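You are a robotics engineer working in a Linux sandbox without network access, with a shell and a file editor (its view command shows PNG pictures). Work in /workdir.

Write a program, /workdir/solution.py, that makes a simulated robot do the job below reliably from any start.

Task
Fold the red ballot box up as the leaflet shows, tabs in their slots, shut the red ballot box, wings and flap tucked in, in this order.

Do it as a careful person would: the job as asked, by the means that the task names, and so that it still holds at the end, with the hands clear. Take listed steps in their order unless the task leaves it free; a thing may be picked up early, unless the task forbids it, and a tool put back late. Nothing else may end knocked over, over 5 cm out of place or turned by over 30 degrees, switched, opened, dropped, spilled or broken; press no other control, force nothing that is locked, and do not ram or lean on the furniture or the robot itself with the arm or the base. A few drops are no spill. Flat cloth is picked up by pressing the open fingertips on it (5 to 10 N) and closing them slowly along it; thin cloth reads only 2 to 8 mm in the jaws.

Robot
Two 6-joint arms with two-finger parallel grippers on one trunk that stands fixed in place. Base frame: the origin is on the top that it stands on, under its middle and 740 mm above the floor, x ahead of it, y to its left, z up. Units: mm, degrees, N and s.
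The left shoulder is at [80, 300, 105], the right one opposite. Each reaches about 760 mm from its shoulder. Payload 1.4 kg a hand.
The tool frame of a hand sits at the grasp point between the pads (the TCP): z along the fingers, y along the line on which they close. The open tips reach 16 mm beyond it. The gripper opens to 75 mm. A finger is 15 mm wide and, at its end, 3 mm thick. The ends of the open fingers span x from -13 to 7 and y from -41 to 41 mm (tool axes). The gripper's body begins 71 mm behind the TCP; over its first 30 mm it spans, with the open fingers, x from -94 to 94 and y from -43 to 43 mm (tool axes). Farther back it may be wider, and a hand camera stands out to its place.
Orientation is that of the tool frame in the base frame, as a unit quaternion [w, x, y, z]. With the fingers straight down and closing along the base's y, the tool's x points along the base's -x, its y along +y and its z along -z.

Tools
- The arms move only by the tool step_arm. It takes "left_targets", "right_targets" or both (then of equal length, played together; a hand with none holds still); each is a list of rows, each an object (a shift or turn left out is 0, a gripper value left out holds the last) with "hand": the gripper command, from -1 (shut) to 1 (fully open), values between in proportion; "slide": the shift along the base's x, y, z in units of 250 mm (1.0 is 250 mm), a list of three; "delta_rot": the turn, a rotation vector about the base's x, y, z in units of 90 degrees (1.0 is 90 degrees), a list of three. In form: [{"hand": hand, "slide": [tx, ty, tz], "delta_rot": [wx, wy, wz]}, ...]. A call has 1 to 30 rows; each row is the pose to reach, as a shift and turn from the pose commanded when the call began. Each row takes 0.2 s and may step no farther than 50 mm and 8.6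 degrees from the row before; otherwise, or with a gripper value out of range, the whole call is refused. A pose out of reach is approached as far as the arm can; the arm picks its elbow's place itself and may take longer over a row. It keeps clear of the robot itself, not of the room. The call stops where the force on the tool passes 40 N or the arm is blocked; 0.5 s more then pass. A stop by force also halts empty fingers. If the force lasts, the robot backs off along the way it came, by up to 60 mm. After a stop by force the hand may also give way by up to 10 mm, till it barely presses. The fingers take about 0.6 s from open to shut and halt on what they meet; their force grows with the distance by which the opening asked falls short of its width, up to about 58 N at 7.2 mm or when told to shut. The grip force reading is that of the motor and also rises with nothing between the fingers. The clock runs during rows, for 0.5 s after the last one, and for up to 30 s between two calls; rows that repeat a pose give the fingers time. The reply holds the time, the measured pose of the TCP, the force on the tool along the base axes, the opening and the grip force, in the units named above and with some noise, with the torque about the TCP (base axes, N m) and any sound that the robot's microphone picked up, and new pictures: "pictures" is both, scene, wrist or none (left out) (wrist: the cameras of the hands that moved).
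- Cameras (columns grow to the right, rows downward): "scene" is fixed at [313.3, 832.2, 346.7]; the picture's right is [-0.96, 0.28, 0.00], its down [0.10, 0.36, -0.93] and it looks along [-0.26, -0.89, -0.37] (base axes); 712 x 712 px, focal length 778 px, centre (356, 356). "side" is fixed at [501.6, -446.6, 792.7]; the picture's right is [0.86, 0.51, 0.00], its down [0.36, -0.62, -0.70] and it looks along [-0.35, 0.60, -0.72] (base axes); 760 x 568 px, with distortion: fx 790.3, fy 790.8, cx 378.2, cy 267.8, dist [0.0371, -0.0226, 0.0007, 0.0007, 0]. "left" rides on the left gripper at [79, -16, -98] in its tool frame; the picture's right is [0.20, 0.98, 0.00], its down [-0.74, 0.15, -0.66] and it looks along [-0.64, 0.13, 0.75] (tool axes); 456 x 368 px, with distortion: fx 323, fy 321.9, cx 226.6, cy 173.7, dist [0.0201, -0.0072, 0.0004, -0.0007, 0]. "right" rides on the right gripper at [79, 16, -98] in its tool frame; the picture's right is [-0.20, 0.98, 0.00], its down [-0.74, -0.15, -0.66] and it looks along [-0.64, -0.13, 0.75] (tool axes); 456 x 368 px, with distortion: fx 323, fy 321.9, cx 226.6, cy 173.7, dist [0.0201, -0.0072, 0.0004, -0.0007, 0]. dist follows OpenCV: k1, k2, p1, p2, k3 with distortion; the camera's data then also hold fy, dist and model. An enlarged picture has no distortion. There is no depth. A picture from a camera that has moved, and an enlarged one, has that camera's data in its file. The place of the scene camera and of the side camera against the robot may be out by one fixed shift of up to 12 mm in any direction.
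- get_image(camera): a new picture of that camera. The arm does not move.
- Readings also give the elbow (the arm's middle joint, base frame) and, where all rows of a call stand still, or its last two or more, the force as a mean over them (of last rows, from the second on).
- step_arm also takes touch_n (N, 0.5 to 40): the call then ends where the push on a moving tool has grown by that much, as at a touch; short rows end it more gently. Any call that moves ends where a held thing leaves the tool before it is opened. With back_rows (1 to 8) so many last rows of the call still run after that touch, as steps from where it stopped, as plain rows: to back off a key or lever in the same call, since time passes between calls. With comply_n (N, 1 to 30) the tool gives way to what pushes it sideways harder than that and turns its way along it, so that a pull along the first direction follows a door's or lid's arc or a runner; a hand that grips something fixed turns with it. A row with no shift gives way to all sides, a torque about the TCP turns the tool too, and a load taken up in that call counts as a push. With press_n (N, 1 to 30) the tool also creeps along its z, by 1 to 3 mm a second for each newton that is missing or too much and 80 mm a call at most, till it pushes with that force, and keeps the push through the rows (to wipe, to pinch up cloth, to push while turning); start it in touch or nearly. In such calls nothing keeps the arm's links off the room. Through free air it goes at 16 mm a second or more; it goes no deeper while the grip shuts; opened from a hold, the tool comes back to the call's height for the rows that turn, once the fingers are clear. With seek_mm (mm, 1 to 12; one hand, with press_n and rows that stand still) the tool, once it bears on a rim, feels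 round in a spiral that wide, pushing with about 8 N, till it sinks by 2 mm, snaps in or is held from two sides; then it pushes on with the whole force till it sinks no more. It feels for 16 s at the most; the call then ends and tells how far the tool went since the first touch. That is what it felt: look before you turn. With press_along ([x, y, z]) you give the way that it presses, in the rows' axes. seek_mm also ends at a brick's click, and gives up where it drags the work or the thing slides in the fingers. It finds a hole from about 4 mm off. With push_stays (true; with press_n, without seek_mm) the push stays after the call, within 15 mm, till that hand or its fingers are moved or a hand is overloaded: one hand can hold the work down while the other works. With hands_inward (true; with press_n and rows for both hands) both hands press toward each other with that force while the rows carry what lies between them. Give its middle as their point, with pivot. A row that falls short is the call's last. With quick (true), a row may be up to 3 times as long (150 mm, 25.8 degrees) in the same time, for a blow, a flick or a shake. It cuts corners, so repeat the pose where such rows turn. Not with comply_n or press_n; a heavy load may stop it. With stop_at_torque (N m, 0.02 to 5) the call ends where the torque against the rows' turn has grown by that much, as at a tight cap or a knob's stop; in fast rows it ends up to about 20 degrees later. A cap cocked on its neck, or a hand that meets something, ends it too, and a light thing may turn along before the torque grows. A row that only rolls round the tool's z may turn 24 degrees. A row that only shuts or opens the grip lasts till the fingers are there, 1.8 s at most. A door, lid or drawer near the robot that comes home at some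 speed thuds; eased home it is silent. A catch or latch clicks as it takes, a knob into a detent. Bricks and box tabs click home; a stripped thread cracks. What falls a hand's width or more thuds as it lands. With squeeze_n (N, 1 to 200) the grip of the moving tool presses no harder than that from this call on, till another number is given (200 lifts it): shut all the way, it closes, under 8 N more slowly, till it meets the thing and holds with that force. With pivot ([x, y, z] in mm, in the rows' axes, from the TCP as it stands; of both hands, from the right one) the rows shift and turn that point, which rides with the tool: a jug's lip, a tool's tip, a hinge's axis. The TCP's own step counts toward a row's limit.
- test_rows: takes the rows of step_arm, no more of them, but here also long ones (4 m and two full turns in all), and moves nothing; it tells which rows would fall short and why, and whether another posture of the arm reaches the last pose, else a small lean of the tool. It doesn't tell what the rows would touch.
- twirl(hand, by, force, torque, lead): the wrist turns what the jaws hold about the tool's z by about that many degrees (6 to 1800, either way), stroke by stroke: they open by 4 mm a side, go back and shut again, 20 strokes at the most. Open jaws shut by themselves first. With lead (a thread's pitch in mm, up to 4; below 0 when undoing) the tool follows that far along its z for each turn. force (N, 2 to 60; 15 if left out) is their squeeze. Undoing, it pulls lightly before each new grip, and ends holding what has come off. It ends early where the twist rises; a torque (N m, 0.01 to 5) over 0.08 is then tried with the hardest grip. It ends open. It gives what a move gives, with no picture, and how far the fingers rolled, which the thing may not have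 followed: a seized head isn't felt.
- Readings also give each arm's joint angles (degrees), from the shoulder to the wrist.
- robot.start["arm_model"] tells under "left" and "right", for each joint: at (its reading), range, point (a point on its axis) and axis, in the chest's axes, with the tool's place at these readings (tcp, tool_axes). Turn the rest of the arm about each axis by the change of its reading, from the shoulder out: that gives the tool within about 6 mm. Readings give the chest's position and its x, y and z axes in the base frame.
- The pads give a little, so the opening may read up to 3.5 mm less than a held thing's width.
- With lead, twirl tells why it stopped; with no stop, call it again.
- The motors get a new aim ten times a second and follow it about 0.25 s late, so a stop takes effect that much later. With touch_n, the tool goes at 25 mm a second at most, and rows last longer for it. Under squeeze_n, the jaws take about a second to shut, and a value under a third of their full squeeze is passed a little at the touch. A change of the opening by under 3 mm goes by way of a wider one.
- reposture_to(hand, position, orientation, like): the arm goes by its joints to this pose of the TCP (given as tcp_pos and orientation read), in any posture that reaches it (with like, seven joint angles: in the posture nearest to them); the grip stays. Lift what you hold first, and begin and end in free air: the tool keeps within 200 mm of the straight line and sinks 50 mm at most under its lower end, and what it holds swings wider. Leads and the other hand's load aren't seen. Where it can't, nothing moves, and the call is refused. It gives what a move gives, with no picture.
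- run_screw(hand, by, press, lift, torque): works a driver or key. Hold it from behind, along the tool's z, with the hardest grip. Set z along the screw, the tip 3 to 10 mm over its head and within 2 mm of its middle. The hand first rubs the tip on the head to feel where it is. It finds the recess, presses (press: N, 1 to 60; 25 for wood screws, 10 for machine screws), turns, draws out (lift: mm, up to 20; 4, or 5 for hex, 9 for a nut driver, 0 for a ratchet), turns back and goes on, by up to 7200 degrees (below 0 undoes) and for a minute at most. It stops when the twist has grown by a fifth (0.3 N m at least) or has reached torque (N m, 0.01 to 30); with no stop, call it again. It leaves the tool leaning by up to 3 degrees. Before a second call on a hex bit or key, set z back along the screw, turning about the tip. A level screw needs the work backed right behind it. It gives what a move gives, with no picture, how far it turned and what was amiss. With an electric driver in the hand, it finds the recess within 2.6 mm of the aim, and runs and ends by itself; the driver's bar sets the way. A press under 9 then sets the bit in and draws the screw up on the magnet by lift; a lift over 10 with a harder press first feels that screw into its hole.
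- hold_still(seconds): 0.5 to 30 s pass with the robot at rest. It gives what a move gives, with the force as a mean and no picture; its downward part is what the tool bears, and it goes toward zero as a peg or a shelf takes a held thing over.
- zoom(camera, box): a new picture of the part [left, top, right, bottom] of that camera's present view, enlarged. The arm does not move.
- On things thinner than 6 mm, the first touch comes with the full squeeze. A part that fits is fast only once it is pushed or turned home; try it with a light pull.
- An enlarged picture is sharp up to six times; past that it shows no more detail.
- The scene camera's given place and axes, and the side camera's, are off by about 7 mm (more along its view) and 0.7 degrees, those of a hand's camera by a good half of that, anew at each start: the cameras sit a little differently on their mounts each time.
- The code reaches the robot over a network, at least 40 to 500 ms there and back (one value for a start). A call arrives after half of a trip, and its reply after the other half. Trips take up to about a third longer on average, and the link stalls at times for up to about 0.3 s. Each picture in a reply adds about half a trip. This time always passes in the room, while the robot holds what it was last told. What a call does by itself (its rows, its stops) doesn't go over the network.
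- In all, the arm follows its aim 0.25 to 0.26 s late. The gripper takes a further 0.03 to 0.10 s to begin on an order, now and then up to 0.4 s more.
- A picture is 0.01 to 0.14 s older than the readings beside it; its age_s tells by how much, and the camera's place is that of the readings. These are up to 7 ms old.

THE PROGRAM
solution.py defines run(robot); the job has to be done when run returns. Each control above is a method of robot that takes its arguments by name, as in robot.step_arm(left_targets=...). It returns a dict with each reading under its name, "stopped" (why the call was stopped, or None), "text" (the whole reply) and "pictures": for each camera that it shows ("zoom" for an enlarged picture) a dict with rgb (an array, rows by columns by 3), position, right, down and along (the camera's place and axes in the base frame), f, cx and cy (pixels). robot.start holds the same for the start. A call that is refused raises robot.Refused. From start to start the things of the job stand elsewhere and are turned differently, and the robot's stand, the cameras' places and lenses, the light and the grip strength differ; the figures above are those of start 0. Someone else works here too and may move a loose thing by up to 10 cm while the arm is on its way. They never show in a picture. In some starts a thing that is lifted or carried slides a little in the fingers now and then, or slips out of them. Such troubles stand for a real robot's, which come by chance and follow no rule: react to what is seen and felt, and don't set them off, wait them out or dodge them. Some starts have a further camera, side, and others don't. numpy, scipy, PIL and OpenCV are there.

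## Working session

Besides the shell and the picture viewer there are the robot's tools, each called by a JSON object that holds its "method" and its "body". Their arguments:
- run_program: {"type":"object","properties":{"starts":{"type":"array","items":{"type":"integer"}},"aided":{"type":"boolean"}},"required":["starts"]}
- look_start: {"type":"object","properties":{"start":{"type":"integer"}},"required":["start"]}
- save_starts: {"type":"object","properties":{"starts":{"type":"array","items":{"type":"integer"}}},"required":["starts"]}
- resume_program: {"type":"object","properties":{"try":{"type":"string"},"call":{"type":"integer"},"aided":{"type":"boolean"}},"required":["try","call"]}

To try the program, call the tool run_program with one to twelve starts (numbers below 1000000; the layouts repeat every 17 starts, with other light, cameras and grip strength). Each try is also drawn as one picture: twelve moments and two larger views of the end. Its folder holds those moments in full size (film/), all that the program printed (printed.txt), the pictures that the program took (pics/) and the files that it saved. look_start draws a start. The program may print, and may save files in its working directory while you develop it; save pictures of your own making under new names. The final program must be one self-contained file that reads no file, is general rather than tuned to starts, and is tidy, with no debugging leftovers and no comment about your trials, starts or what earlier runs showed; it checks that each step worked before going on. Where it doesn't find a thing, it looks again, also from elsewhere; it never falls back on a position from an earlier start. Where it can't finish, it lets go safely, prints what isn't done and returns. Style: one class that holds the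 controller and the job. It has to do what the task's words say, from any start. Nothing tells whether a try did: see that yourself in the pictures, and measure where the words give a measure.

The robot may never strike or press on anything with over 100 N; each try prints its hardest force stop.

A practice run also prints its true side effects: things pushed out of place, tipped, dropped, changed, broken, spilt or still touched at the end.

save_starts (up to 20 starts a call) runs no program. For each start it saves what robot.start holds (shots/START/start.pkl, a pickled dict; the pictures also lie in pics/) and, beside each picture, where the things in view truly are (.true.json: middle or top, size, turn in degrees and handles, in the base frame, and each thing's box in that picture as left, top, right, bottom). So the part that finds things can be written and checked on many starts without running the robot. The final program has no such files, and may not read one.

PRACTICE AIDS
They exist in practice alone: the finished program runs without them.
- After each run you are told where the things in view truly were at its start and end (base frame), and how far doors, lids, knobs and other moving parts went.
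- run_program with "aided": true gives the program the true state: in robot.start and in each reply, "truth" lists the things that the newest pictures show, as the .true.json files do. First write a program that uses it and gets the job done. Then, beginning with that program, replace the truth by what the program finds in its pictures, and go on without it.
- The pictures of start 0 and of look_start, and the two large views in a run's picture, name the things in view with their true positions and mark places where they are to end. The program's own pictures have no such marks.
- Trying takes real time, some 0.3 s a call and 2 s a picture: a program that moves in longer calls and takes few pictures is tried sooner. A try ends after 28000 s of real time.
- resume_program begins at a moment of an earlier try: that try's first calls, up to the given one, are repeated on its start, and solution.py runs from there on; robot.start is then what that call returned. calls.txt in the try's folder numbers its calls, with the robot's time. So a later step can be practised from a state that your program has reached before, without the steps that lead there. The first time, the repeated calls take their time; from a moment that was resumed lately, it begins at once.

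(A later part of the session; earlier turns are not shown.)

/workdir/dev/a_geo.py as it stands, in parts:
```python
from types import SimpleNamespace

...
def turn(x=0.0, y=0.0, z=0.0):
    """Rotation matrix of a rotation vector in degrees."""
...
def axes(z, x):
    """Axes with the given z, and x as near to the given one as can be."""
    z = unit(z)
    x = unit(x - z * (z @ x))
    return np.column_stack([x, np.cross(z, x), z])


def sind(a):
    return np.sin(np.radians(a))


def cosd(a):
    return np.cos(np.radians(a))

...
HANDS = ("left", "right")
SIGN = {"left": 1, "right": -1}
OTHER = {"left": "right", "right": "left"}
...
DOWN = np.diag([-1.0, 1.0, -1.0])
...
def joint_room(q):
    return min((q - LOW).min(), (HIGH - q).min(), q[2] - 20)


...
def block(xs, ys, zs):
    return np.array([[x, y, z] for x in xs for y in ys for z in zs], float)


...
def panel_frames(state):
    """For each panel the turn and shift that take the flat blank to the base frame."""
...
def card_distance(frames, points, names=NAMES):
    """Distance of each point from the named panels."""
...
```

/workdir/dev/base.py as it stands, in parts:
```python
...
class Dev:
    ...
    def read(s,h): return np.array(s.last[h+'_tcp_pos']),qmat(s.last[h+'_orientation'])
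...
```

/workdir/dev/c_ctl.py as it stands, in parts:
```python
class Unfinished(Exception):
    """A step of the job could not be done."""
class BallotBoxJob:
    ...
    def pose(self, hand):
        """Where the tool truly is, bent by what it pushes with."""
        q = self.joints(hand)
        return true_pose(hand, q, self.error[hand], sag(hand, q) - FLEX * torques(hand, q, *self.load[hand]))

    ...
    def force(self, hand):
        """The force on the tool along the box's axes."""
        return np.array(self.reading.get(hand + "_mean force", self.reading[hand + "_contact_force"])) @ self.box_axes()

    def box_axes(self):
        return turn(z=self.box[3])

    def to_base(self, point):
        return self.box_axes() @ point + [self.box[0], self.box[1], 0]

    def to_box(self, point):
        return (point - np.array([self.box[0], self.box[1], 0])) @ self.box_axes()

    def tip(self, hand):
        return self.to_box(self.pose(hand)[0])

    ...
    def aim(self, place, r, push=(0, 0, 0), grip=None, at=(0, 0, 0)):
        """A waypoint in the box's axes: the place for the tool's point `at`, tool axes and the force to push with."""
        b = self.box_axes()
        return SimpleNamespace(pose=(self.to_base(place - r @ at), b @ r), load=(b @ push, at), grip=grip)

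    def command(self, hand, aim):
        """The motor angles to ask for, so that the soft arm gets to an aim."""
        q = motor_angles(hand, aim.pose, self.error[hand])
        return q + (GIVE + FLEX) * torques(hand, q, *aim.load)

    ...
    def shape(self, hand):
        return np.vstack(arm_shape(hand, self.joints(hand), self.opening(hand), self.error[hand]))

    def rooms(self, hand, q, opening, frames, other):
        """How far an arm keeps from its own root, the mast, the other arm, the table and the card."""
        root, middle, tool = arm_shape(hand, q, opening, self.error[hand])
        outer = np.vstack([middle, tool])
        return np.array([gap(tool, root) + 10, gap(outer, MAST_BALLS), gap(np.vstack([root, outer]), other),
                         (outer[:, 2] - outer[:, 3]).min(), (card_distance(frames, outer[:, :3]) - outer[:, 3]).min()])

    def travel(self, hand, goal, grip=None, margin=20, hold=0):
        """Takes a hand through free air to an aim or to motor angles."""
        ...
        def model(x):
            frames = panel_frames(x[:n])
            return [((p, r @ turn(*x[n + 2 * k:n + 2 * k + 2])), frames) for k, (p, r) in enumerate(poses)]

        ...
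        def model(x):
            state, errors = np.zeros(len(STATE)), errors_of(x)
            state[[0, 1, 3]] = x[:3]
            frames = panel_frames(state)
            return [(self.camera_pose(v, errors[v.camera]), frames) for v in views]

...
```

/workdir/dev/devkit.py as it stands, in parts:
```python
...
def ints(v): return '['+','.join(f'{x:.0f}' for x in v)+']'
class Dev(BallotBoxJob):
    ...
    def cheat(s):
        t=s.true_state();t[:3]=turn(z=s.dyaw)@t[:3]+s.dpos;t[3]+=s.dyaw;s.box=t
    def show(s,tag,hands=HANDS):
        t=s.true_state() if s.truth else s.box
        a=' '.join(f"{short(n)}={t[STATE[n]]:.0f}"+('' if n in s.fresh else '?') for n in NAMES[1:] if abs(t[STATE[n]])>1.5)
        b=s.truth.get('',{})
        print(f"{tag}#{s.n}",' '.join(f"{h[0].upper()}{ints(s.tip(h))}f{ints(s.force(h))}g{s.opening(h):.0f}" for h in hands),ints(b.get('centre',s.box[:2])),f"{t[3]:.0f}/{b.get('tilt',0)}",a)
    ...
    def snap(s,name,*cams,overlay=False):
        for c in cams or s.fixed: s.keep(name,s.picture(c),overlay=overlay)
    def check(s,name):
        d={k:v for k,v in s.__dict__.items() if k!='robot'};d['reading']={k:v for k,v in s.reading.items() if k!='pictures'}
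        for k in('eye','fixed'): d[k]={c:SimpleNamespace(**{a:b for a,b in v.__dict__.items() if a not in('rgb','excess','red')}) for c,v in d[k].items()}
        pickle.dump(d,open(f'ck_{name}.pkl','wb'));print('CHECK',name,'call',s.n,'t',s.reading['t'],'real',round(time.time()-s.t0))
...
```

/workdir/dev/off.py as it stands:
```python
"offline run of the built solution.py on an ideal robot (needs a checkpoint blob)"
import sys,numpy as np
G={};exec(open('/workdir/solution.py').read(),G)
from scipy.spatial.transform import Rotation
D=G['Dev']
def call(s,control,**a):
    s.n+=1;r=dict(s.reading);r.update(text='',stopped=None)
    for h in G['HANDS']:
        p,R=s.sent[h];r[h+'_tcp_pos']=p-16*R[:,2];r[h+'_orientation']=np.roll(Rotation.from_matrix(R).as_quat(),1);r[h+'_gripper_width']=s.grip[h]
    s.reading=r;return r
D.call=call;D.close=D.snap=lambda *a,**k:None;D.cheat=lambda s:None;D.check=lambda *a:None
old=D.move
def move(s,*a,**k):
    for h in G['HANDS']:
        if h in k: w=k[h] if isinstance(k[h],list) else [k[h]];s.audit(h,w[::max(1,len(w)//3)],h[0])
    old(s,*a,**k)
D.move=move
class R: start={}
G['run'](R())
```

View /workdir/pics/m.png

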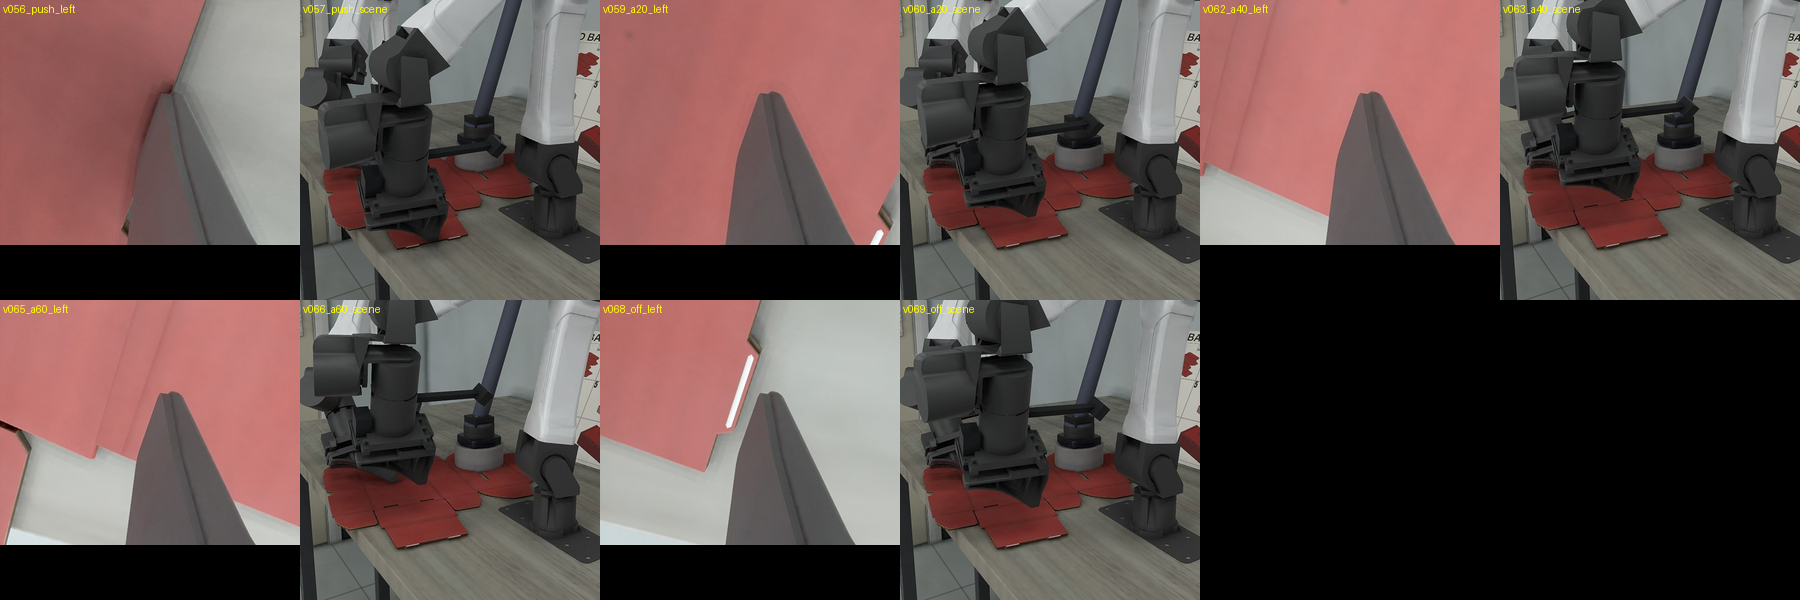

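```bash
cd /workdir
cat > dev/d_job.py <<'E'

    # ------------------------------------------------------------ handling

    def press_down(self, hand, place, r, force, at=(0, 0, 0)):
        """Lowers the tool onto what lies at a place, till it bears on it."""
        place = np.array(place, float)
        for _ in range(6):
            self.move(12, hold=2, **{hand: self.aim(place, r, (0, 0, -2), at=at)})
            if self.force(hand)[2] > 2:
                break
            place[2] -= 2
        else:
            raise Unfinished(f"the {hand} hand finds nothing to press on")
        if force > 2:
            self.move(20, **{hand: self.aim(place, r, (0, 0, -force), at=at)})
        return place

    def slide_blank(self, goal):
        """Presses two fingertips on the flat blank and takes it to a place (x, y, yaw)."""
        start, options = self.box[[0, 1, 3]], []
        change = np.r_[goal[:2] - start[:2], (goal[2] - start[2] + 180) % 360 - 180]
        flat, others = panel_frames(self.box), {h: self.shape(OTHER[h]) for h in HANDS}

        def way(point, roll, t):
            yaw, shift = turn(z=change[2] * t), np.r_[change[:2], 0] @ self.box_axes()
            end = shift + turn(z=change[2]) @ point
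            return point + (end - point) * t, yaw @ turn(z=roll) @ DOWN

        for hand in HANDS:
            for point in np.array([(0, 0, 3), (50, 0, 3), (-50, 0, 3), (0, -70, 3), (0, 80, 3), (0, 170, 3)], float):
                for roll in range(0, 360, 30):
                    aims = [self.aim(*way(point, roll, t)) for t in (0, 0.5, 1)]
                    qs = [self.command(hand, a) for a in aims]
                    room = min(map(joint_room, qs)) * 2
                    if room > 10 and np.ptp([q[5] for q in qs]) < 200 and aims[0].pose[0][0] < 250:
                        room = min([room, 50] + [self.rooms(hand, q, 75, flat, others[hand])[:3].min() for q in qs])
                        options.append((room - np.linalg.norm(point) / 10, hand, point, roll))
        if not options:
            raise Unfinished("the blank is out of reach")
        _, hand, point, roll = max(options, key=lambda o: o[0])
        r = way(point, roll, 0)[1]
        self.travel(hand, self.aim(point + [0, 0, 18], r, grip=75))
        point = self.press_down(hand, point, r, 10)
        end, last = way(point, roll, 1)
        drag = 4.5 * (end - point) / max(np.linalg.norm(end - point), 5) + [0, 0, -10]
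        self.move(15, hold=1, **{hand: [self.aim(*way(point, roll, t), drag) for t in np.linspace(0, 1, 9)]})
        self.move(**{hand: self.aim(end, last, (0, 0, -10))})
        p, r = self.pose(hand)
        self.move(**{hand: [self.aim(self.to_box(p) * [1, 1, 0], last), self.aim(end + [0, 0, 40], last)]})
        self.box[[0, 1, 3]] = start + change
        return hand
E
cat > dev/exp.py <<'E'
def run(robot):
    s=Dev(robot);s.home={h:np.array([0,15,82,78,90,0.]) for h in HANDS}
    h=s.slide_blank(np.array([200,-80,0.]));s.travel(h,s.home[h],0);s.snap('A',overlay=True);s.show('A');s.cheat();print(h,s.box[:4])
    s.check('A')
E
./mk 014_start11 cal; python3 dev/off.py
```

```text
/workdir/runs/014_start11/ck_cal.pkl call 50
r [69,28,95,57,86,-10] [143,82,111,8,5]
r [69,28,95,57,86,-10] [144,82,111,6,3]
r [69,28,95,57,86,-10] [144,81,112,4,1]
r [69,28,95,56,86,-10] [145,81,112,2,0]
r [69,28,96,56,86,-10] [146,80,113,0,0]
r [69,28,96,55,86,-10] [146,80,113,-2,1]Traceback (most recent call last):
  File "/workdir/dev/off.py", line 19, in <module>
    G['run'](R())
    ~~~~~~~~^^^^^
  File "<string>", line 1036, in run
  File "<string>", line 944, in slide_blank
  File "<string>", line 914, in press_down
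Unfinished: the right hand finds nothing to press on
```

{"method": "resume_program", "body": {"try": "014_start11", "call": 50, "aided": true}}

```text
start 11: the program ran to its end; ended at 133 s after 10 calls; force stops 0; side effects: none; picture: runs/018_start11/film.png
truly, at the start (base frame, mm): red ballot box middle [186.0, 17.0, 2.0], turned 80.0 degrees; red ballot box right inner wall middle [223.0, 212.0, 2.0], turned to 0.0 degrees (shut 90.0, open 0.0); red ballot box right front ear middle [293.0, 119.0, 2.0], turned to -0.0 degrees (shut 90.0, open 0.0); red ballot box right wall top middle [216.0, 179.0, 2.0], turned to 0.0 degrees (shut 90.0, open 0.0); red ballot box left front ear middle [250.0, -117.0, 2.0], turned to -0.0 degrees (shut 90.0, open 0.0); red ballot box right outer wall middle [210.0, 144.0, 2.0], turned to -0.0 degrees (shut 90.0, open 0.0); red ballot box left inner wall middle [150.0, -179.0, 2.0], turned to 0.0 degrees (shut 90.0, open 0.0); red ballot box left wall top middle [157.0, -146.0, 2.0], turned to 0.0 degrees (shut 90.0, open 0.0); red ballot box left outer wall middle [163.0, -111.0, 2.0], turned to -0.0 degrees (shut 90.0, open 0.0); red ballot box right back ear middle [123.0, 150.0, 2.0], turned to -0.0 degrees (shut 90.0, open 0.0); red ballot box front wall middle [273.0, 1.0, 2.0], turned to 0.0 degrees (shut 90.0, open 0.0); red ballot box left back ear middle [80.0, -86.0, 2.0], turned to 0.0 degrees (shut 90.0, open 0.0); red ballot box right lid wing middle [34.0, 157.0, 2.0], turned to 0.0 degrees (shut 90.0, open 0.0); red ballot box back wall middle [100.0, 32.0, 2.0], turned to -0.0 degrees (shut 90.0, open 0.0)
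truly, at the end (base frame, mm): red ballot box middle [220.0, -48.0, 2.0], turned 61.0 degrees; red ballot box right inner wall middle [317.0, 126.0, 2.0], turned to -0.0 degrees (shut 90.0, open 0.0); red ballot box left front ear middle [237.0, -195.0, 2.0], turned to 0.0 degrees (shut 90.0, open 0.0); red ballot box right wall top middle [300.0, 96.0, 2.0], turned to -0.0 degrees (shut 90.0, open 0.0); red ballot box front wall middle [297.0, -90.0, 2.0], turned to 0.1 degrees (shut 90.0, open 0.0); red ballot box right outer wall middle [283.0, 66.0, 2.0], turned to 0.0 degrees (shut 90.0, open 0.0); red ballot box right back ear middle [203.0, 99.0, 2.0], turned to 0.0 degrees (shut 90.0, open 0.0); red ballot box left outer wall middle [157.0, -161.0, 2.0], turned to 0.1 degrees (shut 90.0, open 0.0); red ballot box left wall top middle [140.0, -192.0, 2.0], turned to -0.0 degrees (shut 90.0, open 0.0); red ballot box left inner wall middle [123.0, -222.0, 2.0], turned to -0.0 degrees (shut 90.0, open 0.0); red ballot box right front ear middle [354.0, 15.0, 2.0], turned to 0.2 degrees (shut 90.0, open 0.0); red ballot box right lid wing middle [121.0, 134.0, 2.0], turned to 0.2 degrees (shut 90.0, open 0.0); red ballot box left back ear middle [86.0, -110.0, 2.0], turned to 0.1 degrees (shut 90.0, open 0.0); red ballot box back wall middle [143.0, -5.0, 2.0], turned to -0.0 degrees (shut 90.0, open 0.0); red ballot box lid middle [67.0, 38.0, 2.0], turned to -0.0 degrees (shut 90.0, open 0.0)
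truly, parts that move: red ballot box right inner wall turns from 90 (shut) to 0 (open) degrees: 0 at the start, 0 to 0 on the way, -0 at the end; red ballot box right front ear turns from 90 (shut) to 0 (open) degrees: -0 at the start, -0 to 0.2 on the way, 0.2 at the end; red ballot box right wall top turns from 90 (shut) to 0 (open) degrees: 0 at the start, 0 to 0 on the way, -0 at the end; red ballot box left front ear turns from 90 (shut) to 0 (open) degrees: -0 at the start, -0 to -0 on the way, 0 at the end; red ballot box right outer wall turns from 90 (shut) to 0 (open) degrees: -0 at the start, -0 to -0 on the way, 0 at the end; red ballot box left inner wall turns from 90 (shut) to 0 (open) degrees: 0 at the start, 0 to 0 on the way, -0 at the end; red ballot box left wall top turns from 90 (shut) to 0 (open) degrees: 0 at the start, 0 to 0 on the way, -0 at the end; red ballot box left outer wall turns from 90 (shut) to 0 (open) degrees: -0 at the start, -0 to 0.1 on the way, 0.1 at the end
A#60 L[177,379,112]f[-1,1,-0]g0 R[181,-213,129]f[-3,0,-1]g0 [220,-48,2] 61/0 
right [221.7 -44.7   0.   60.7]
CHECK A call 60 t 131.3 real 27
```

```bash
cd /workdir && ./v 2 600
```

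```text
/workdir/runs/018_start11 2
```

View /workdir/pics/m.png

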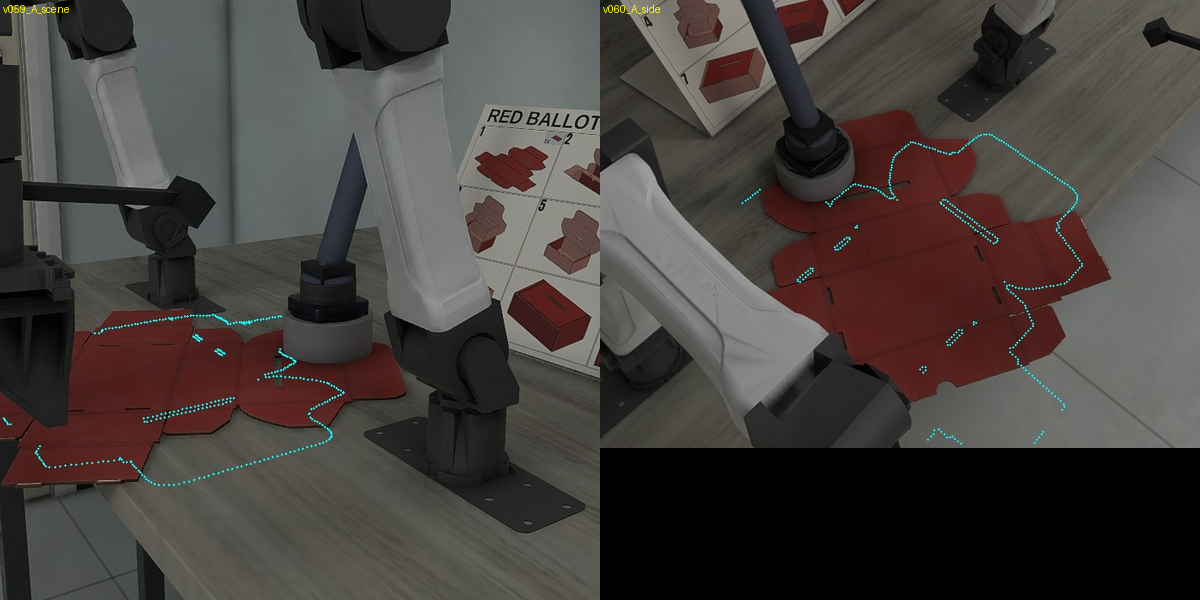

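```bash
cd /workdir && cat > dev/d_job.py <<'E'

    # ------------------------------------------------------------ handling

    def press_down(self, hand, place, r, force, at=(0, 0, 0)):
        """Lowers the tool onto what lies at a place, till it bears on it."""
        place = np.array(place, float)
        for _ in range(6):
            self.move(12, hold=2, **{hand: self.aim(place, r, (0, 0, -2), at=at)})
            if self.force(hand)[2] > 2:
                break
            place[2] -= 2
        else:
            raise Unfinished(f"the {hand} hand finds nothing to press on")
        if force > 2:
            self.move(20, **{hand: self.aim(place, r, (0, 0, -force), at=at)})
        return place

    def lift_off(self, hand, r, height=30):
        """Takes the load off a pressing hand where it is, and raises it."""
        place = self.tip(hand)
        self.move(20, **{hand: [self.aim(place, r), self.aim(place + [0, 0, height], r)]})

    def slide_blank(self, goal):
        """Both hands press on the flat blank and take it toward a place (x, y, yaw), by 60 degrees at most."""
        start, to_box = self.box[[0, 1, 3]], self.box_axes().T
        angle = (goal[2] - start[2] + 180) % 360 - 180
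        angle /= np.ceil(abs(angle) / 60 + 1e-6)
        shift, flat = to_box @ np.r_[goal[:2] - start[:2], 0], panel_frames(self.box)
        grips, far = {}, np.array([[0, 0, 5000, 0]])

        def way(point, t):
            return point + t * (shift + turn(z=angle) @ point - point)

        for hand in HANDS:
            s, options = SIGN[hand], []
            for x, y, lean in product((0, -40, 40, 80), (100, 70, 130), (15, 35)):
                point = to_box @ turn(z=-angle / 2) @ [x, s * y, 3]
                r = to_box @ axes((0, -s * sind(lean), -cosd(lean)), (-1, 0, 0))
                around = self.to_base(point) + block((-12, 12), (-12, 12), (0,))
                if card_distance(flat, around).max() < 3:
                    aims = [self.aim(way(point, t), r) for t in (0, 0.5, 1)]
                    room = min(min(3 * joint_room(q), 260 - a.pose[0][0] + 30, *self.rooms(hand, q, 0, flat, far)[:2])
                               for a in aims for q in [self.command(hand, a)])
                    options.append((min(room, 40) - abs(x) / 10 - abs(y - 105) / 5 - lean / 10, room, point, r))
            _, room, *grips[hand] = max(options, key=lambda o: o[0], default=(0, 0))
            if room < 10:
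                raise Unfinished("the blank is out of reach")
        for hand, (point, r) in grips.items():
            self.travel(hand, self.aim(point + [0, 0, 20], r, grip=0))
        for hand, (point, r) in grips.items():
            grips[hand][0] = self.press_down(hand, point, r, 7)
        ways = {}
        for hand, (point, r) in grips.items():
            ahead = way(point, 1) - point
            drag = 4 * ahead / max(np.linalg.norm(ahead), 5) + [0, 0, -7]
            ways[hand] = [self.aim(turn(z=angle * t) @ point + t * shift, r, drag) for t in np.linspace(0, 1, 9)]
        self.move(15, hold=1, **ways)
        for hand, (_, r) in grips.items():
            self.lift_off(hand, r, 40)
        self.box[[0, 1, 3]] = *goal[:2], start[2] + angle
E
sed -i 's/^from types import SimpleNamespace/from itertools import product\nfrom types import SimpleNamespace/' dev/a_geo.py
python3 - <<'E'
p='/workdir/dev/off.py';s=open(p).read()
s=s.replace("D.call=call;","D.call=call;D.force=lambda s,h:np.array([0,0,9.]);")
open(p,'w').write(s)
E
cat > dev/exp.py <<'E'
def run(robot):
    s=Dev(robot);s.home={h:np.array([0,15,82,78,90,0.]) for h in HANDS}
    for k in range(2):
        s.slide_blank(np.array([200,-80,0.]));s.snap('A',overlay=True);print(s.box[:4]);s.show('A');s.cheat();print(s.box[:4])
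    s.check('A')
E
./mk 014_start11 cal; python3 dev/off.py | tail -22
```

```text
/workdir/runs/014_start11/ck_cal.pkl call 50
r [25,-22,151,44,73,27] [22,150,136,-9,1]
r [25,-26,144,56,73,27] [35,160,129,31,28]
[200.  -80.    0.   39.8]
A#59 L[96,30,35]f[0,0,9]g0 R[-95,-48,30]f[0,0,9]g0 [186,17,2] 80/0 
[200.  -80.    0.   39.8]
l [56,7,125,40,82,59] [180,39,98,7,4]
l [56,8,126,40,84,59] [180,39,98,7,4]
r [25,-5,136,43,74,27] [72,160,101,5,2]
r [25,-4,137,42,77,26] [72,160,101,5,2]
l [55,8,125,36,89,59] [180,39,102,7,4]
l [50,10,123,37,87,54] [188,62,99,7,4]
l [47,14,118,38,87,51] [202,86,94,7,4]
r [26,-4,138,48,74,26] [72,160,101,5,2]
r [27,-8,142,48,75,27] [61,152,98,5,2]
r [29,-12,145,49,75,30] [56,141,88,5,2]
l [42,20,111,42,78,46] [209,123,116,-6,0]
l [42,16,106,50,78,45] [202,134,118,34,31]
r [31,-24,152,45,74,33] [32,137,137,-5,0]
r [31,-28,144,57,74,33] [35,148,137,35,32]
[200. -80.   0.   0.]
A#68 L[59,101,29]f[0,0,9]g0 R[-53,-86,34]f[0,0,9]g0 [186,17,2] 80/0 
[200. -80.   0.   0.]
```

{"method": "resume_program", "body": {"try": "014_start11", "call": 50, "aided": true}}

```text
start 11: the program ran to its end; ended at 156 s after 25 calls; force stops 0; side effects: none; picture: runs/019_start11/film.png
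truly, at the start (base frame, mm): red ballot box middle [186.0, 17.0, 2.0], turned 80.0 degrees; red ballot box right inner wall middle [223.0, 212.0, 2.0], turned to 0.0 degrees (shut 90.0, open 0.0); red ballot box right front ear middle [293.0, 119.0, 2.0], turned to -0.0 degrees (shut 90.0, open 0.0); red ballot box right wall top middle [216.0, 179.0, 2.0], turned to 0.0 degrees (shut 90.0, open 0.0); red ballot box left front ear middle [250.0, -117.0, 2.0], turned to -0.0 degrees (shut 90.0, open 0.0); red ballot box right outer wall middle [210.0, 144.0, 2.0], turned to -0.0 degrees (shut 90.0, open 0.0); red ballot box left inner wall middle [150.0, -179.0, 2.0], turned to 0.0 degrees (shut 90.0, open 0.0); red ballot box left wall top middle [157.0, -146.0, 2.0], turned to 0.0 degrees (shut 90.0, open 0.0); red ballot box left outer wall middle [163.0, -111.0, 2.0], turned to -0.0 degrees (shut 90.0, open 0.0); red ballot box right back ear middle [123.0, 150.0, 2.0], turned to -0.0 degrees (shut 90.0, open 0.0); red ballot box front wall middle [273.0, 1.0, 2.0], turned to 0.0 degrees (shut 90.0, open 0.0); red ballot box left back ear middle [80.0, -86.0, 2.0], turned to 0.0 degrees (shut 90.0, open 0.0); red ballot box right lid wing middle [34.0, 157.0, 2.0], turned to 0.0 degrees (shut 90.0, open 0.0); red ballot box back wall middle [100.0, 32.0, 2.0], turned to -0.0 degrees (shut 90.0, open 0.0)
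truly, at the end (base frame, mm): red ballot box middle [189.0, -82.0, 2.0], turned 25.0 degrees; red ballot box right back ear middle [261.0, 47.0, 2.0], turned to 0.3 degrees (shut 90.0, open 0.0); red ballot box left front ear middle [117.0, -212.0, 2.0], turned to 0.2 degrees (shut 90.0, open 0.0); red ballot box right outer wall middle [307.0, -27.0, 2.0], turned to -0.0 degrees (shut 90.0, open 0.0); red ballot box front wall middle [226.0, -162.0, 2.0], turned to 0.0 degrees (shut 90.0, open 0.0); red ballot box left outer wall middle [72.0, -138.0, 2.0], turned to 0.0 degrees (shut 90.0, open 0.0); red ballot box right wall top middle [338.0, -12.0, 2.0], turned to -0.0 degrees (shut 90.0, open 0.0); red ballot box back wall middle [152.0, -3.0, 2.0], turned to -0.0 degrees (shut 90.0, open 0.0); red ballot box right lid wing middle [215.0, 123.0, 2.0], turned to 0.2 degrees (shut 90.0, open 0.0); red ballot box left wall top middle [40.0, -153.0, 2.0], turned to -0.1 degrees (shut 90.0, open 0.0); red ballot box right inner wall middle [369.0, 2.0, 1.0], turned to -0.0 degrees (shut 90.0, open 0.0); red ballot box left inner wall middle [9.0, -167.0, 2.0], turned to -0.0 degrees (shut 90.0, open 0.0); red ballot box lid middle [115.0, 76.0, 2.0], turned to -0.0 degrees (shut 90.0, open 0.0); red ballot box right front ear middle [335.0, -110.0, 2.0], turned to 0.0 degrees (shut 90.0, open 0.0); red ballot box left back ear middle [44.0, -55.0, 2.0], turned to 0.4 degrees (shut 90.0, open 0.0); red ballot box tuck flap middle [80.0, 150.0, 2.0], turned to 0.0 degrees (shut 90.0, open 0.0)
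truly, parts that move: red ballot box right inner wall turns from 90 (shut) to 0 (open) degrees: 0 at the start, 0 to 0 on the way, -0 at the end; red ballot box right front ear turns from 90 (shut) to 0 (open) degrees: -0 at the start, -0 to -0 on the way, 0 at the end; red ballot box right wall top turns from 90 (shut) to 0 (open) degrees: 0 at the start, 0 to 0 on the way, -0 at the end; red ballot box left front ear turns from 90 (shut) to 0 (open) degrees: -0 at the start, -0 to 0.2 on the way, 0.2 at the end; red ballot box right outer wall turns from 90 (shut) to 0 (open) degrees: -0 at the start, -0 to 0.1 on the way, -0 at the end; red ballot box left inner wall turns from 90 (shut) to 0 (open) degrees: 0 at the start, 0 to 0 on the way, -0 at the end; red ballot box left wall top turns from 90 (shut) to 0 (open) degrees: 0 at the start, -0.1 to 0 on the way, -0.1 at the end; red ballot box left outer wall turns from 90 (shut) to 0 (open) degrees: -0 at the start, -0 to 0.1 on the way, 0 at the end
[200.  -80.    0.   39.8]
A#63 L[92,55,39]f[0,1,-1]g0 R[-52,-38,41]f[1,0,-1]g0 [197,-62,2] 57/0 
[198.7 -58.6   0.   57. ]
[200. -80.   0.  -0.]
A#75 L[48,87,42]f[0,-0,0]g0 R[-42,-90,40]f[1,0,-2]g0 [189,-82,2] 25/0 
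[190.6 -78.6   0.   24.9]
CHECK A call 75 t 155.1 real 71
```

```bash
cd /workdir && ./v 4 400
```

```text
/workdir/runs/019_start11 4
```

View /workdir/pics/m.png

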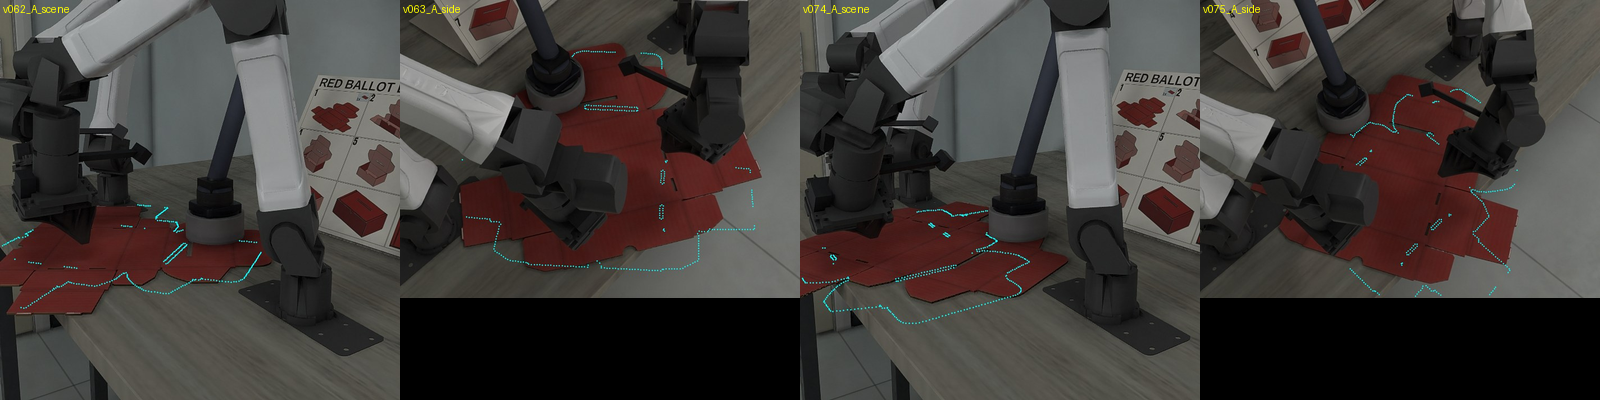

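```bash
cd /workdir && cat > dev/exp.py <<'E'
def run(robot):
    s=Dev(robot);s.home={h:np.array([0,15,82,78,90,0.]) for h in HANDS}
    def rub(h,p,r,g,at,d,N,tag):
        s.travel(h,s.aim(np.add(p,(0,0,20)),r,grip=g,at=at));p=s.press_down(h,p,r,N,at);out=[]
        for k in (3,6,9,12,15):
            s.move(10,**{h:s.aim(p,r,np.multiply(d,k)+(0,0,-N),at=at)});out.append(ints(s.point(h,at))+str(s.force(h).round(1)))
        print(tag,*out);s.lift_off(h,r)
    rub('right',(-30,0,3),axes((0.2,0,-1),(0,1,0)),0,np.zeros(3),(1,0,0),10,'free')
    s.snap('a','scene');s.cheat()
    r=axes((.7,.3,-1),(0,1,0))
    s.travel('right',s.aim((-60,0,20),r,grip=0));s.press_down('right',(-60,0,3),r,28)
    rub('left',(130,0,3),axes((-0.25,0,-1),(0,1,0)),0,np.zeros(3),(-1,0,0),7,'closed')
    rub('left',(130,0,3),axes((-0.25,0,-1),(0,1,0)),0,np.zeros(3),(0,-1,0),7,'closed y')
    r=axes((-0.5,0,-1),(0,1,0))
    rub('left',(130,0,3),r,30,np.array([0,16*np.sign(-r[2,1]),0]),(-1,0,0),7,'open')
    s.snap('a','scene');s.show('end')
E
./mk 014_start11 cal
```

```text
/workdir/runs/014_start11/ck_cal.pkl call 50
```

{"method": "resume_program", "body": {"try": "014_start11", "call": 50, "aided": true}}

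```text
start 11: the program ran to its end; ended at 179 s after 43 calls; force stops 0; side effects: ballot box is still touched; picture: runs/020_start11/film.png
truly, at the start (base frame, mm): red ballot box middle [186.0, 17.0, 2.0], turned 80.0 degrees; red ballot box right inner wall middle [223.0, 212.0, 2.0], turned to 0.0 degrees (shut 90.0, open 0.0); red ballot box right front ear middle [293.0, 119.0, 2.0], turned to -0.0 degrees (shut 90.0, open 0.0); red ballot box right wall top middle [216.0, 179.0, 2.0], turned to 0.0 degrees (shut 90.0, open 0.0); red ballot box left front ear middle [250.0, -117.0, 2.0], turned to -0.0 degrees (shut 90.0, open 0.0); red ballot box right outer wall middle [210.0, 144.0, 2.0], turned to -0.0 degrees (shut 90.0, open 0.0); red ballot box left inner wall middle [150.0, -179.0, 2.0], turned to 0.0 degrees (shut 90.0, open 0.0); red ballot box left wall top middle [157.0, -146.0, 2.0], turned to 0.0 degrees (shut 90.0, open 0.0); red ballot box left outer wall middle [163.0, -111.0, 2.0], turned to -0.0 degrees (shut 90.0, open 0.0); red ballot box right back ear middle [123.0, 150.0, 2.0], turned to -0.0 degrees (shut 90.0, open 0.0); red ballot box front wall middle [273.0, 1.0, 2.0], turned to 0.0 degrees (shut 90.0, open 0.0); red ballot box left back ear middle [80.0, -86.0, 2.0], turned to 0.0 degrees (shut 90.0, open 0.0); red ballot box right lid wing middle [34.0, 157.0, 2.0], turned to 0.0 degrees (shut 90.0, open 0.0); red ballot box back wall middle [100.0, 32.0, 2.0], turned to -0.0 degrees (shut 90.0, open 0.0)
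truly, at the end (base frame, mm): red ballot box middle [198.0, 36.0, 2.0], turned 79.0 degrees; red ballot box left outer wall middle [173.0, -91.0, 2.0], turned to 0.0 degrees (shut 90.0, open 0.0); red ballot box right outer wall middle [222.0, 164.0, 2.0], turned to -0.0 degrees (shut 90.0, open 0.0); red ballot box left wall top middle [167.0, -125.0, 2.0], turned to 0.0 degrees (shut 90.0, open 0.0); red ballot box left front ear middle [260.0, -98.0, 2.0], turned to 0.0 degrees (shut 90.0, open 0.0); red ballot box right wall top middle [229.0, 198.0, 2.0], turned to 0.6 degrees (shut 90.0, open 0.0); red ballot box left back ear middle [90.0, -65.0, 2.0], turned to 0.2 degrees (shut 90.0, open 0.0); red ballot box right back ear middle [135.0, 171.0, 2.0], turned to 0.4 degrees (shut 90.0, open 0.0); red ballot box front wall middle [284.0, 20.0, 2.0], turned to 0.2 degrees (shut 90.0, open 0.0); red ballot box right front ear middle [305.0, 138.0, 2.0], turned to 0.0 degrees (shut 90.0, open 0.0); red ballot box back wall middle [111.0, 53.0, 2.0], turned to 0.1 degrees (shut 90.0, open 0.0); red ballot box left inner wall middle [160.0, -159.0, 2.0], turned to -0.0 degrees (shut 90.0, open 0.0); red ballot box right inner wall middle [235.0, 232.0, 2.0], turned to -0.1 degrees (shut 90.0, open 0.0); red ballot box left lid wing middle [5.0, -39.0, 2.0], turned to 0.0 degrees (shut 90.0, open 0.0); red ballot box right lid wing middle [47.0, 178.0, 2.0], turned to 0.2 degrees (shut 90.0, open 0.0); red ballot box lid middle [26.0, 70.0, 2.0], turned to -0.1 degrees (shut 90.0, open 0.0)
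truly, parts that move: red ballot box right inner wall turns from 90 (shut) to 0 (open) degrees: 0 at the start, -0.1 to 0 on the way, -0.1 at the end; red ballot box right front ear turns from 90 (shut) to 0 (open) degrees: -0 at the start, -0 to -0 on the way, 0 at the end; red ballot box right wall top turns from 90 (shut) to 0 (open) degrees: 0 at the start, 0 to 0.6 on the way, 0.6 at the end; red ballot box left front ear turns from 90 (shut) to 0 (open) degrees: -0 at the start, -0 to -0 on the way, 0 at the end; red ballot box right outer wall turns from 90 (shut) to 0 (open) degrees: -0 at the start, -0 to -0 on the way, -0 at the end; red ballot box left inner wall turns from 90 (shut) to 0 (open) degrees: 0 at the start, 0 to 0 on the way, -0 at the end; red ballot box left wall top turns from 90 (shut) to 0 (open) degrees: 0 at the start, 0 to 0 on the way, 0 at the end; red ballot box left outer wall turns from 90 (shut) to 0 (open) degrees: -0 at the start, -0 to 0.1 on the way, 0 at the end
free [-34,0,4][-4.5 -0.2 13.4] [-18,-4,4][-1.9  0.5  8.1] [8,-16,4][-1.1  0.6 -0.1] [30,-21,14][-1.5  0.7  1. ] [51,-25,27][-0.9  1.  -1.4]
closed [132,-0,4][5.8 0.7 9.5] [126,-1,4][2.9 0.1 4.5] [104,-9,4][-0.2 -0.  -0.3] [92,-8,8][ 0.5 -0.5  0.9] [81,-8,13][0.4 0.3 0.2]
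closed y [130,2,5][1.6 2.7 9.1] [129,4,5][1.6 6.9 9.6] [128,-34,5][1.  4.  5.1] [125,-93,13][ 1.1  1.  -0.7] [124,-117,22][-0.2  1.3 -0.5]
open [131,-1,5][2.1 0.6 7. ] [121,-4,5][ 2.  -1.3  4.1] [111,-5,7][0.6 0.8 0.4] [100,-4,11][ 0.3  0.  -0.4] [91,-4,17][ 0.6  0.1 -0.1]
end#93 L[80,-3,53]f[0,0,0]g30 R[-58,4,10]f[-1,3,32]g0 [198,36,2] 79/0
```

```bash
cd /workdir && sed -i 's/(100, 70, 130), (15, 35))/(100, 70, 130), (10, 30))/; s/self.press_down(hand, point, r, 7)/self.press_down(hand, point, r, 15)/; s/drag = 4 \* ahead \/ max(np.linalg.norm(ahead), 5) + \[0, 0, -7\]/drag = 5 * ahead \/ max(np.linalg.norm(ahead), 5) + [0, 0, -15]/' dev/d_job.py && python3 - <<'E'
p='/workdir/dev/d_job.py';s=open(p).read()
s=s.replace("        self.move(15, hold=1, **ways)\n","        self.move(15, hold=1, **ways)\n        self.show('dragged')\n")
open(p,'w').write(s)
E
cat > dev/exp.py <<'E'
def run(robot):
    s=Dev(robot);s.home={h:np.array([0,15,82,78,90,0.]) for h in HANDS}
    for k in range(3):
        s.slide_blank(np.array([200,-80,0.]));s.snap('A','side',overlay=True);print(s.box[:4]);s.show('A');s.cheat();print(s.box[:4])
        if abs(s.box[3])<4 and np.linalg.norm(s.box[:2]-[200,-80])<12: break
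    s.check('A')
E
./mk 014_start11 cal
```

```text
/workdir/runs/014_start11/ck_cal.pkl call 50
```

{"method": "resume_program", "body": {"try": "014_start11", "call": 50, "aided": true}}

```text
start 11: the program crashed; ended at 153 s after 20 calls; force stops 1, the hardest at 40 N; side effects: ballot box front is still touched; ballot box back is still touched; picture: runs/021_start11/film.png
truly, at the start (base frame, mm): red ballot box middle [186.0, 17.0, 2.0], turned 80.0 degrees; red ballot box right inner wall middle [223.0, 212.0, 2.0], turned to 0.0 degrees (shut 90.0, open 0.0); red ballot box right front ear middle [293.0, 119.0, 2.0], turned to -0.0 degrees (shut 90.0, open 0.0); red ballot box right wall top middle [216.0, 179.0, 2.0], turned to 0.0 degrees (shut 90.0, open 0.0); red ballot box left front ear middle [250.0, -117.0, 2.0], turned to -0.0 degrees (shut 90.0, open 0.0); red ballot box right outer wall middle [210.0, 144.0, 2.0], turned to -0.0 degrees (shut 90.0, open 0.0); red ballot box left inner wall middle [150.0, -179.0, 2.0], turned to 0.0 degrees (shut 90.0, open 0.0); red ballot box left wall top middle [157.0, -146.0, 2.0], turned to 0.0 degrees (shut 90.0, open 0.0); red ballot box left outer wall middle [163.0, -111.0, 2.0], turned to -0.0 degrees (shut 90.0, open 0.0); red ballot box right back ear middle [123.0, 150.0, 2.0], turned to -0.0 degrees (shut 90.0, open 0.0); red ballot box front wall middle [273.0, 1.0, 2.0], turned to 0.0 degrees (shut 90.0, open 0.0); red ballot box left back ear middle [80.0, -86.0, 2.0], turned to 0.0 degrees (shut 90.0, open 0.0); red ballot box right lid wing middle [34.0, 157.0, 2.0], turned to 0.0 degrees (shut 90.0, open 0.0); red ballot box back wall middle [100.0, 32.0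, 2.0], turned to -0.0 degrees (shut 90.0, open 0.0)
truly, at the end (base frame, mm): red ballot box middle [209.0, -75.0, 2.0], turned 36.0 degrees; red ballot box right back ear middle [253.0, 66.0, 2.0], turned to 0.3 degrees (shut 90.0, open 0.0); red ballot box left front ear middle [164.0, -216.0, 2.0], turned to 0.4 degrees (shut 90.0, open 0.0); red ballot box back wall middle [156.0, -5.0, 2.0], turned to -0.0 degrees (shut 90.0, open 0.0); red ballot box front wall middle [261.0, -146.0, 2.0], turned to 0.0 degrees (shut 90.0, open 0.0); red ballot box left outer wall middle [104.0, -153.0, 2.0], turned to 0.3 degrees (shut 90.0, open 0.0); red ballot box right lid wing middle [193.0, 131.0, 2.0], turned to 0.2 degrees (shut 90.0, open 0.0); red ballot box lid middle [104.0, 65.0, 2.0], turned to 0.0 degrees (shut 90.0, open 0.0); red ballot box right outer wall middle [313.0, 2.0, 1.0], turned to -0.0 degrees (shut 90.0, open 0.0); red ballot box left wall top middle [76.0, -173.0, 2.0], turned to 0.3 degrees (shut 90.0, open 0.0); red ballot box right wall top middle [341.0, 23.0, 1.0], turned to -0.1 degrees (shut 90.0, open 0.0); red ballot box left inner wall middle [49.0, -194.0, 2.0], turned to -0.0 degrees (shut 90.0, open 0.0); red ballot box right inner wall middle [369.0, 43.0, 1.0], turned to -0.1 degrees (shut 90.0, open 0.0); red ballot box left back ear middle [61.0, -77.0, 2.0], turned to 1.1 degrees (shut 90.0, open 0.0); red ballot box right front ear middle [357.0, -74.0, 2.0], turned to 0.0 degrees (shut 90.0, open 0.0); red ballot box tuck flap middle [56.0, 131.0, 2.0], turned to -0.0 degrees (shut 90.0, open 0.0)
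truly, parts that move: red ballot box right inner wall turns from 90 (shut) to 0 (open) degrees: 0 at the start, -0.1 to 0 on the way, -0.1 at the end; red ballot box right front ear turns from 90 (shut) to 0 (open) degrees: -0 at the start, -0 to -0 on the way, 0 at the end; red ballot box right wall top turns from 90 (shut) to 0 (open) degrees: 0 at the start, -0.1 to 0 on the way, -0.1 at the end; red ballot box left front ear turns from 90 (shut) to 0 (open) degrees: -0 at the start, -0 to 0.4 on the way, 0.4 at the end; red ballot box right outer wall turns from 90 (shut) to 0 (open) degrees: -0 at the start, -0 to 0.1 on the way, -0 at the end; red ballot box left inner wall turns from 90 (shut) to 0 (open) degrees: 0 at the start, 0 to 0.1 on the way, -0 at the end; red ballot box left wall top turns from 90 (shut) to 0 (open) degrees: 0 at the start, 0 to 0.9 on the way, 0.3 at the end; red ballot box left outer wall turns from 90 (shut) to 0 (open) degrees: -0 at the start, -0 to 0.3 on the way, 0.3 at the end
dragged#59 L[32,-16,5]f[7,6,21]g0 R[-178,-38,4]f[6,-2,14]g0 [201,-47,2] 59/0 
[200.  -80.    0.   39.8]
A#62 L[91,94,40]f[0,1,-1]g0 R[-60,-59,40]f[0,1,-1]g0 [201,-47,2] 59/0 
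[202.7 -43.6   0.   59.2]
TEXT 70 ['stops so far: 1, the hardest at 40 N', 'stopped in row 14 (right hand): the force on the tool passed its limit at 40 N (the readings are from after the stop); the commanded pose is now the measured one']
Traceback (most recent call last):
  File "solution.py", line 1048, in run
    s.slide_blank(np.array([200,-80,0.]));s.snap('A','side',overlay=True);print(s.box[:4]);s.show('A');s.cheat();print(s.box[:4])
    ~~~~~~~~~~~~~^^^^^^^^^^^^^^^^^^^^^^^^
  File "solution.py", line 959, in slide_blank
    self.move(15, hold=1, **ways)
    ~~~~~~~~~^^^^^^^^^^^^^^^^^^^^
  File "solution.py", line 620, in move
    self.drive({h: [(self.command(h, a), a.grip) for a in w] for h, w in ways.items()}, step, hold)
    ~~~~~~~~~~^^^^^^^^^^^^^^^^^^^^^^^^^^^^^^^^^^^^^^^^^^^^^^^^^^^^^^^^^^^^^^^^^^^^^^^^^^^^^^^^^^^^^
  File "solution.py", line 993, in drive
    return super().drive(ways,*a,**k)
           ~~~~~~~~~~~~~^^^^^^^^^^^^^
  File "solution.py", line 655, in drive
    raise Unfinished(reply["stopped"] or "a pose was out of reach")
<run_path>.Unfinished: stopped in row 14 (right hand): the force on the tool passed its limit at 40 N (the readings are from after the stop); the commanded pose is now the measured one
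```

```bash
cd /workdir && python3 - <<'E'
p='/workdir/dev/d_job.py';s=open(p).read()
a=s.index("        ways = {}\n");b=s.index("        for hand, (_, r) in grips.items():\n            self.lift_off")
s=s[:a]+'''        count = int(max(np.linalg.norm(way(point, 1) - point) for point, _ in grips.values()) / 20) + 1
        for t in np.minimum(np.arange(1, count + 4) / count, 1):
            self.move(**{hand: self.aim(turn(z=angle * t) @ point + t * shift, r,
                                        np.r_[-self.force(hand)[:2].clip(-7, 7), -10])
                         for hand, (point, r) in grips.items()})
            self.show('dragged')
'''+s[b:]
s=s.replace("self.press_down(hand, point, r, 15)","self.press_down(hand, point, r, 10)")
open(p,'w').write(s)
E
./mk 014_start11 cal
```

```text
/workdir/runs/014_start11/ck_cal.pkl call 50
```

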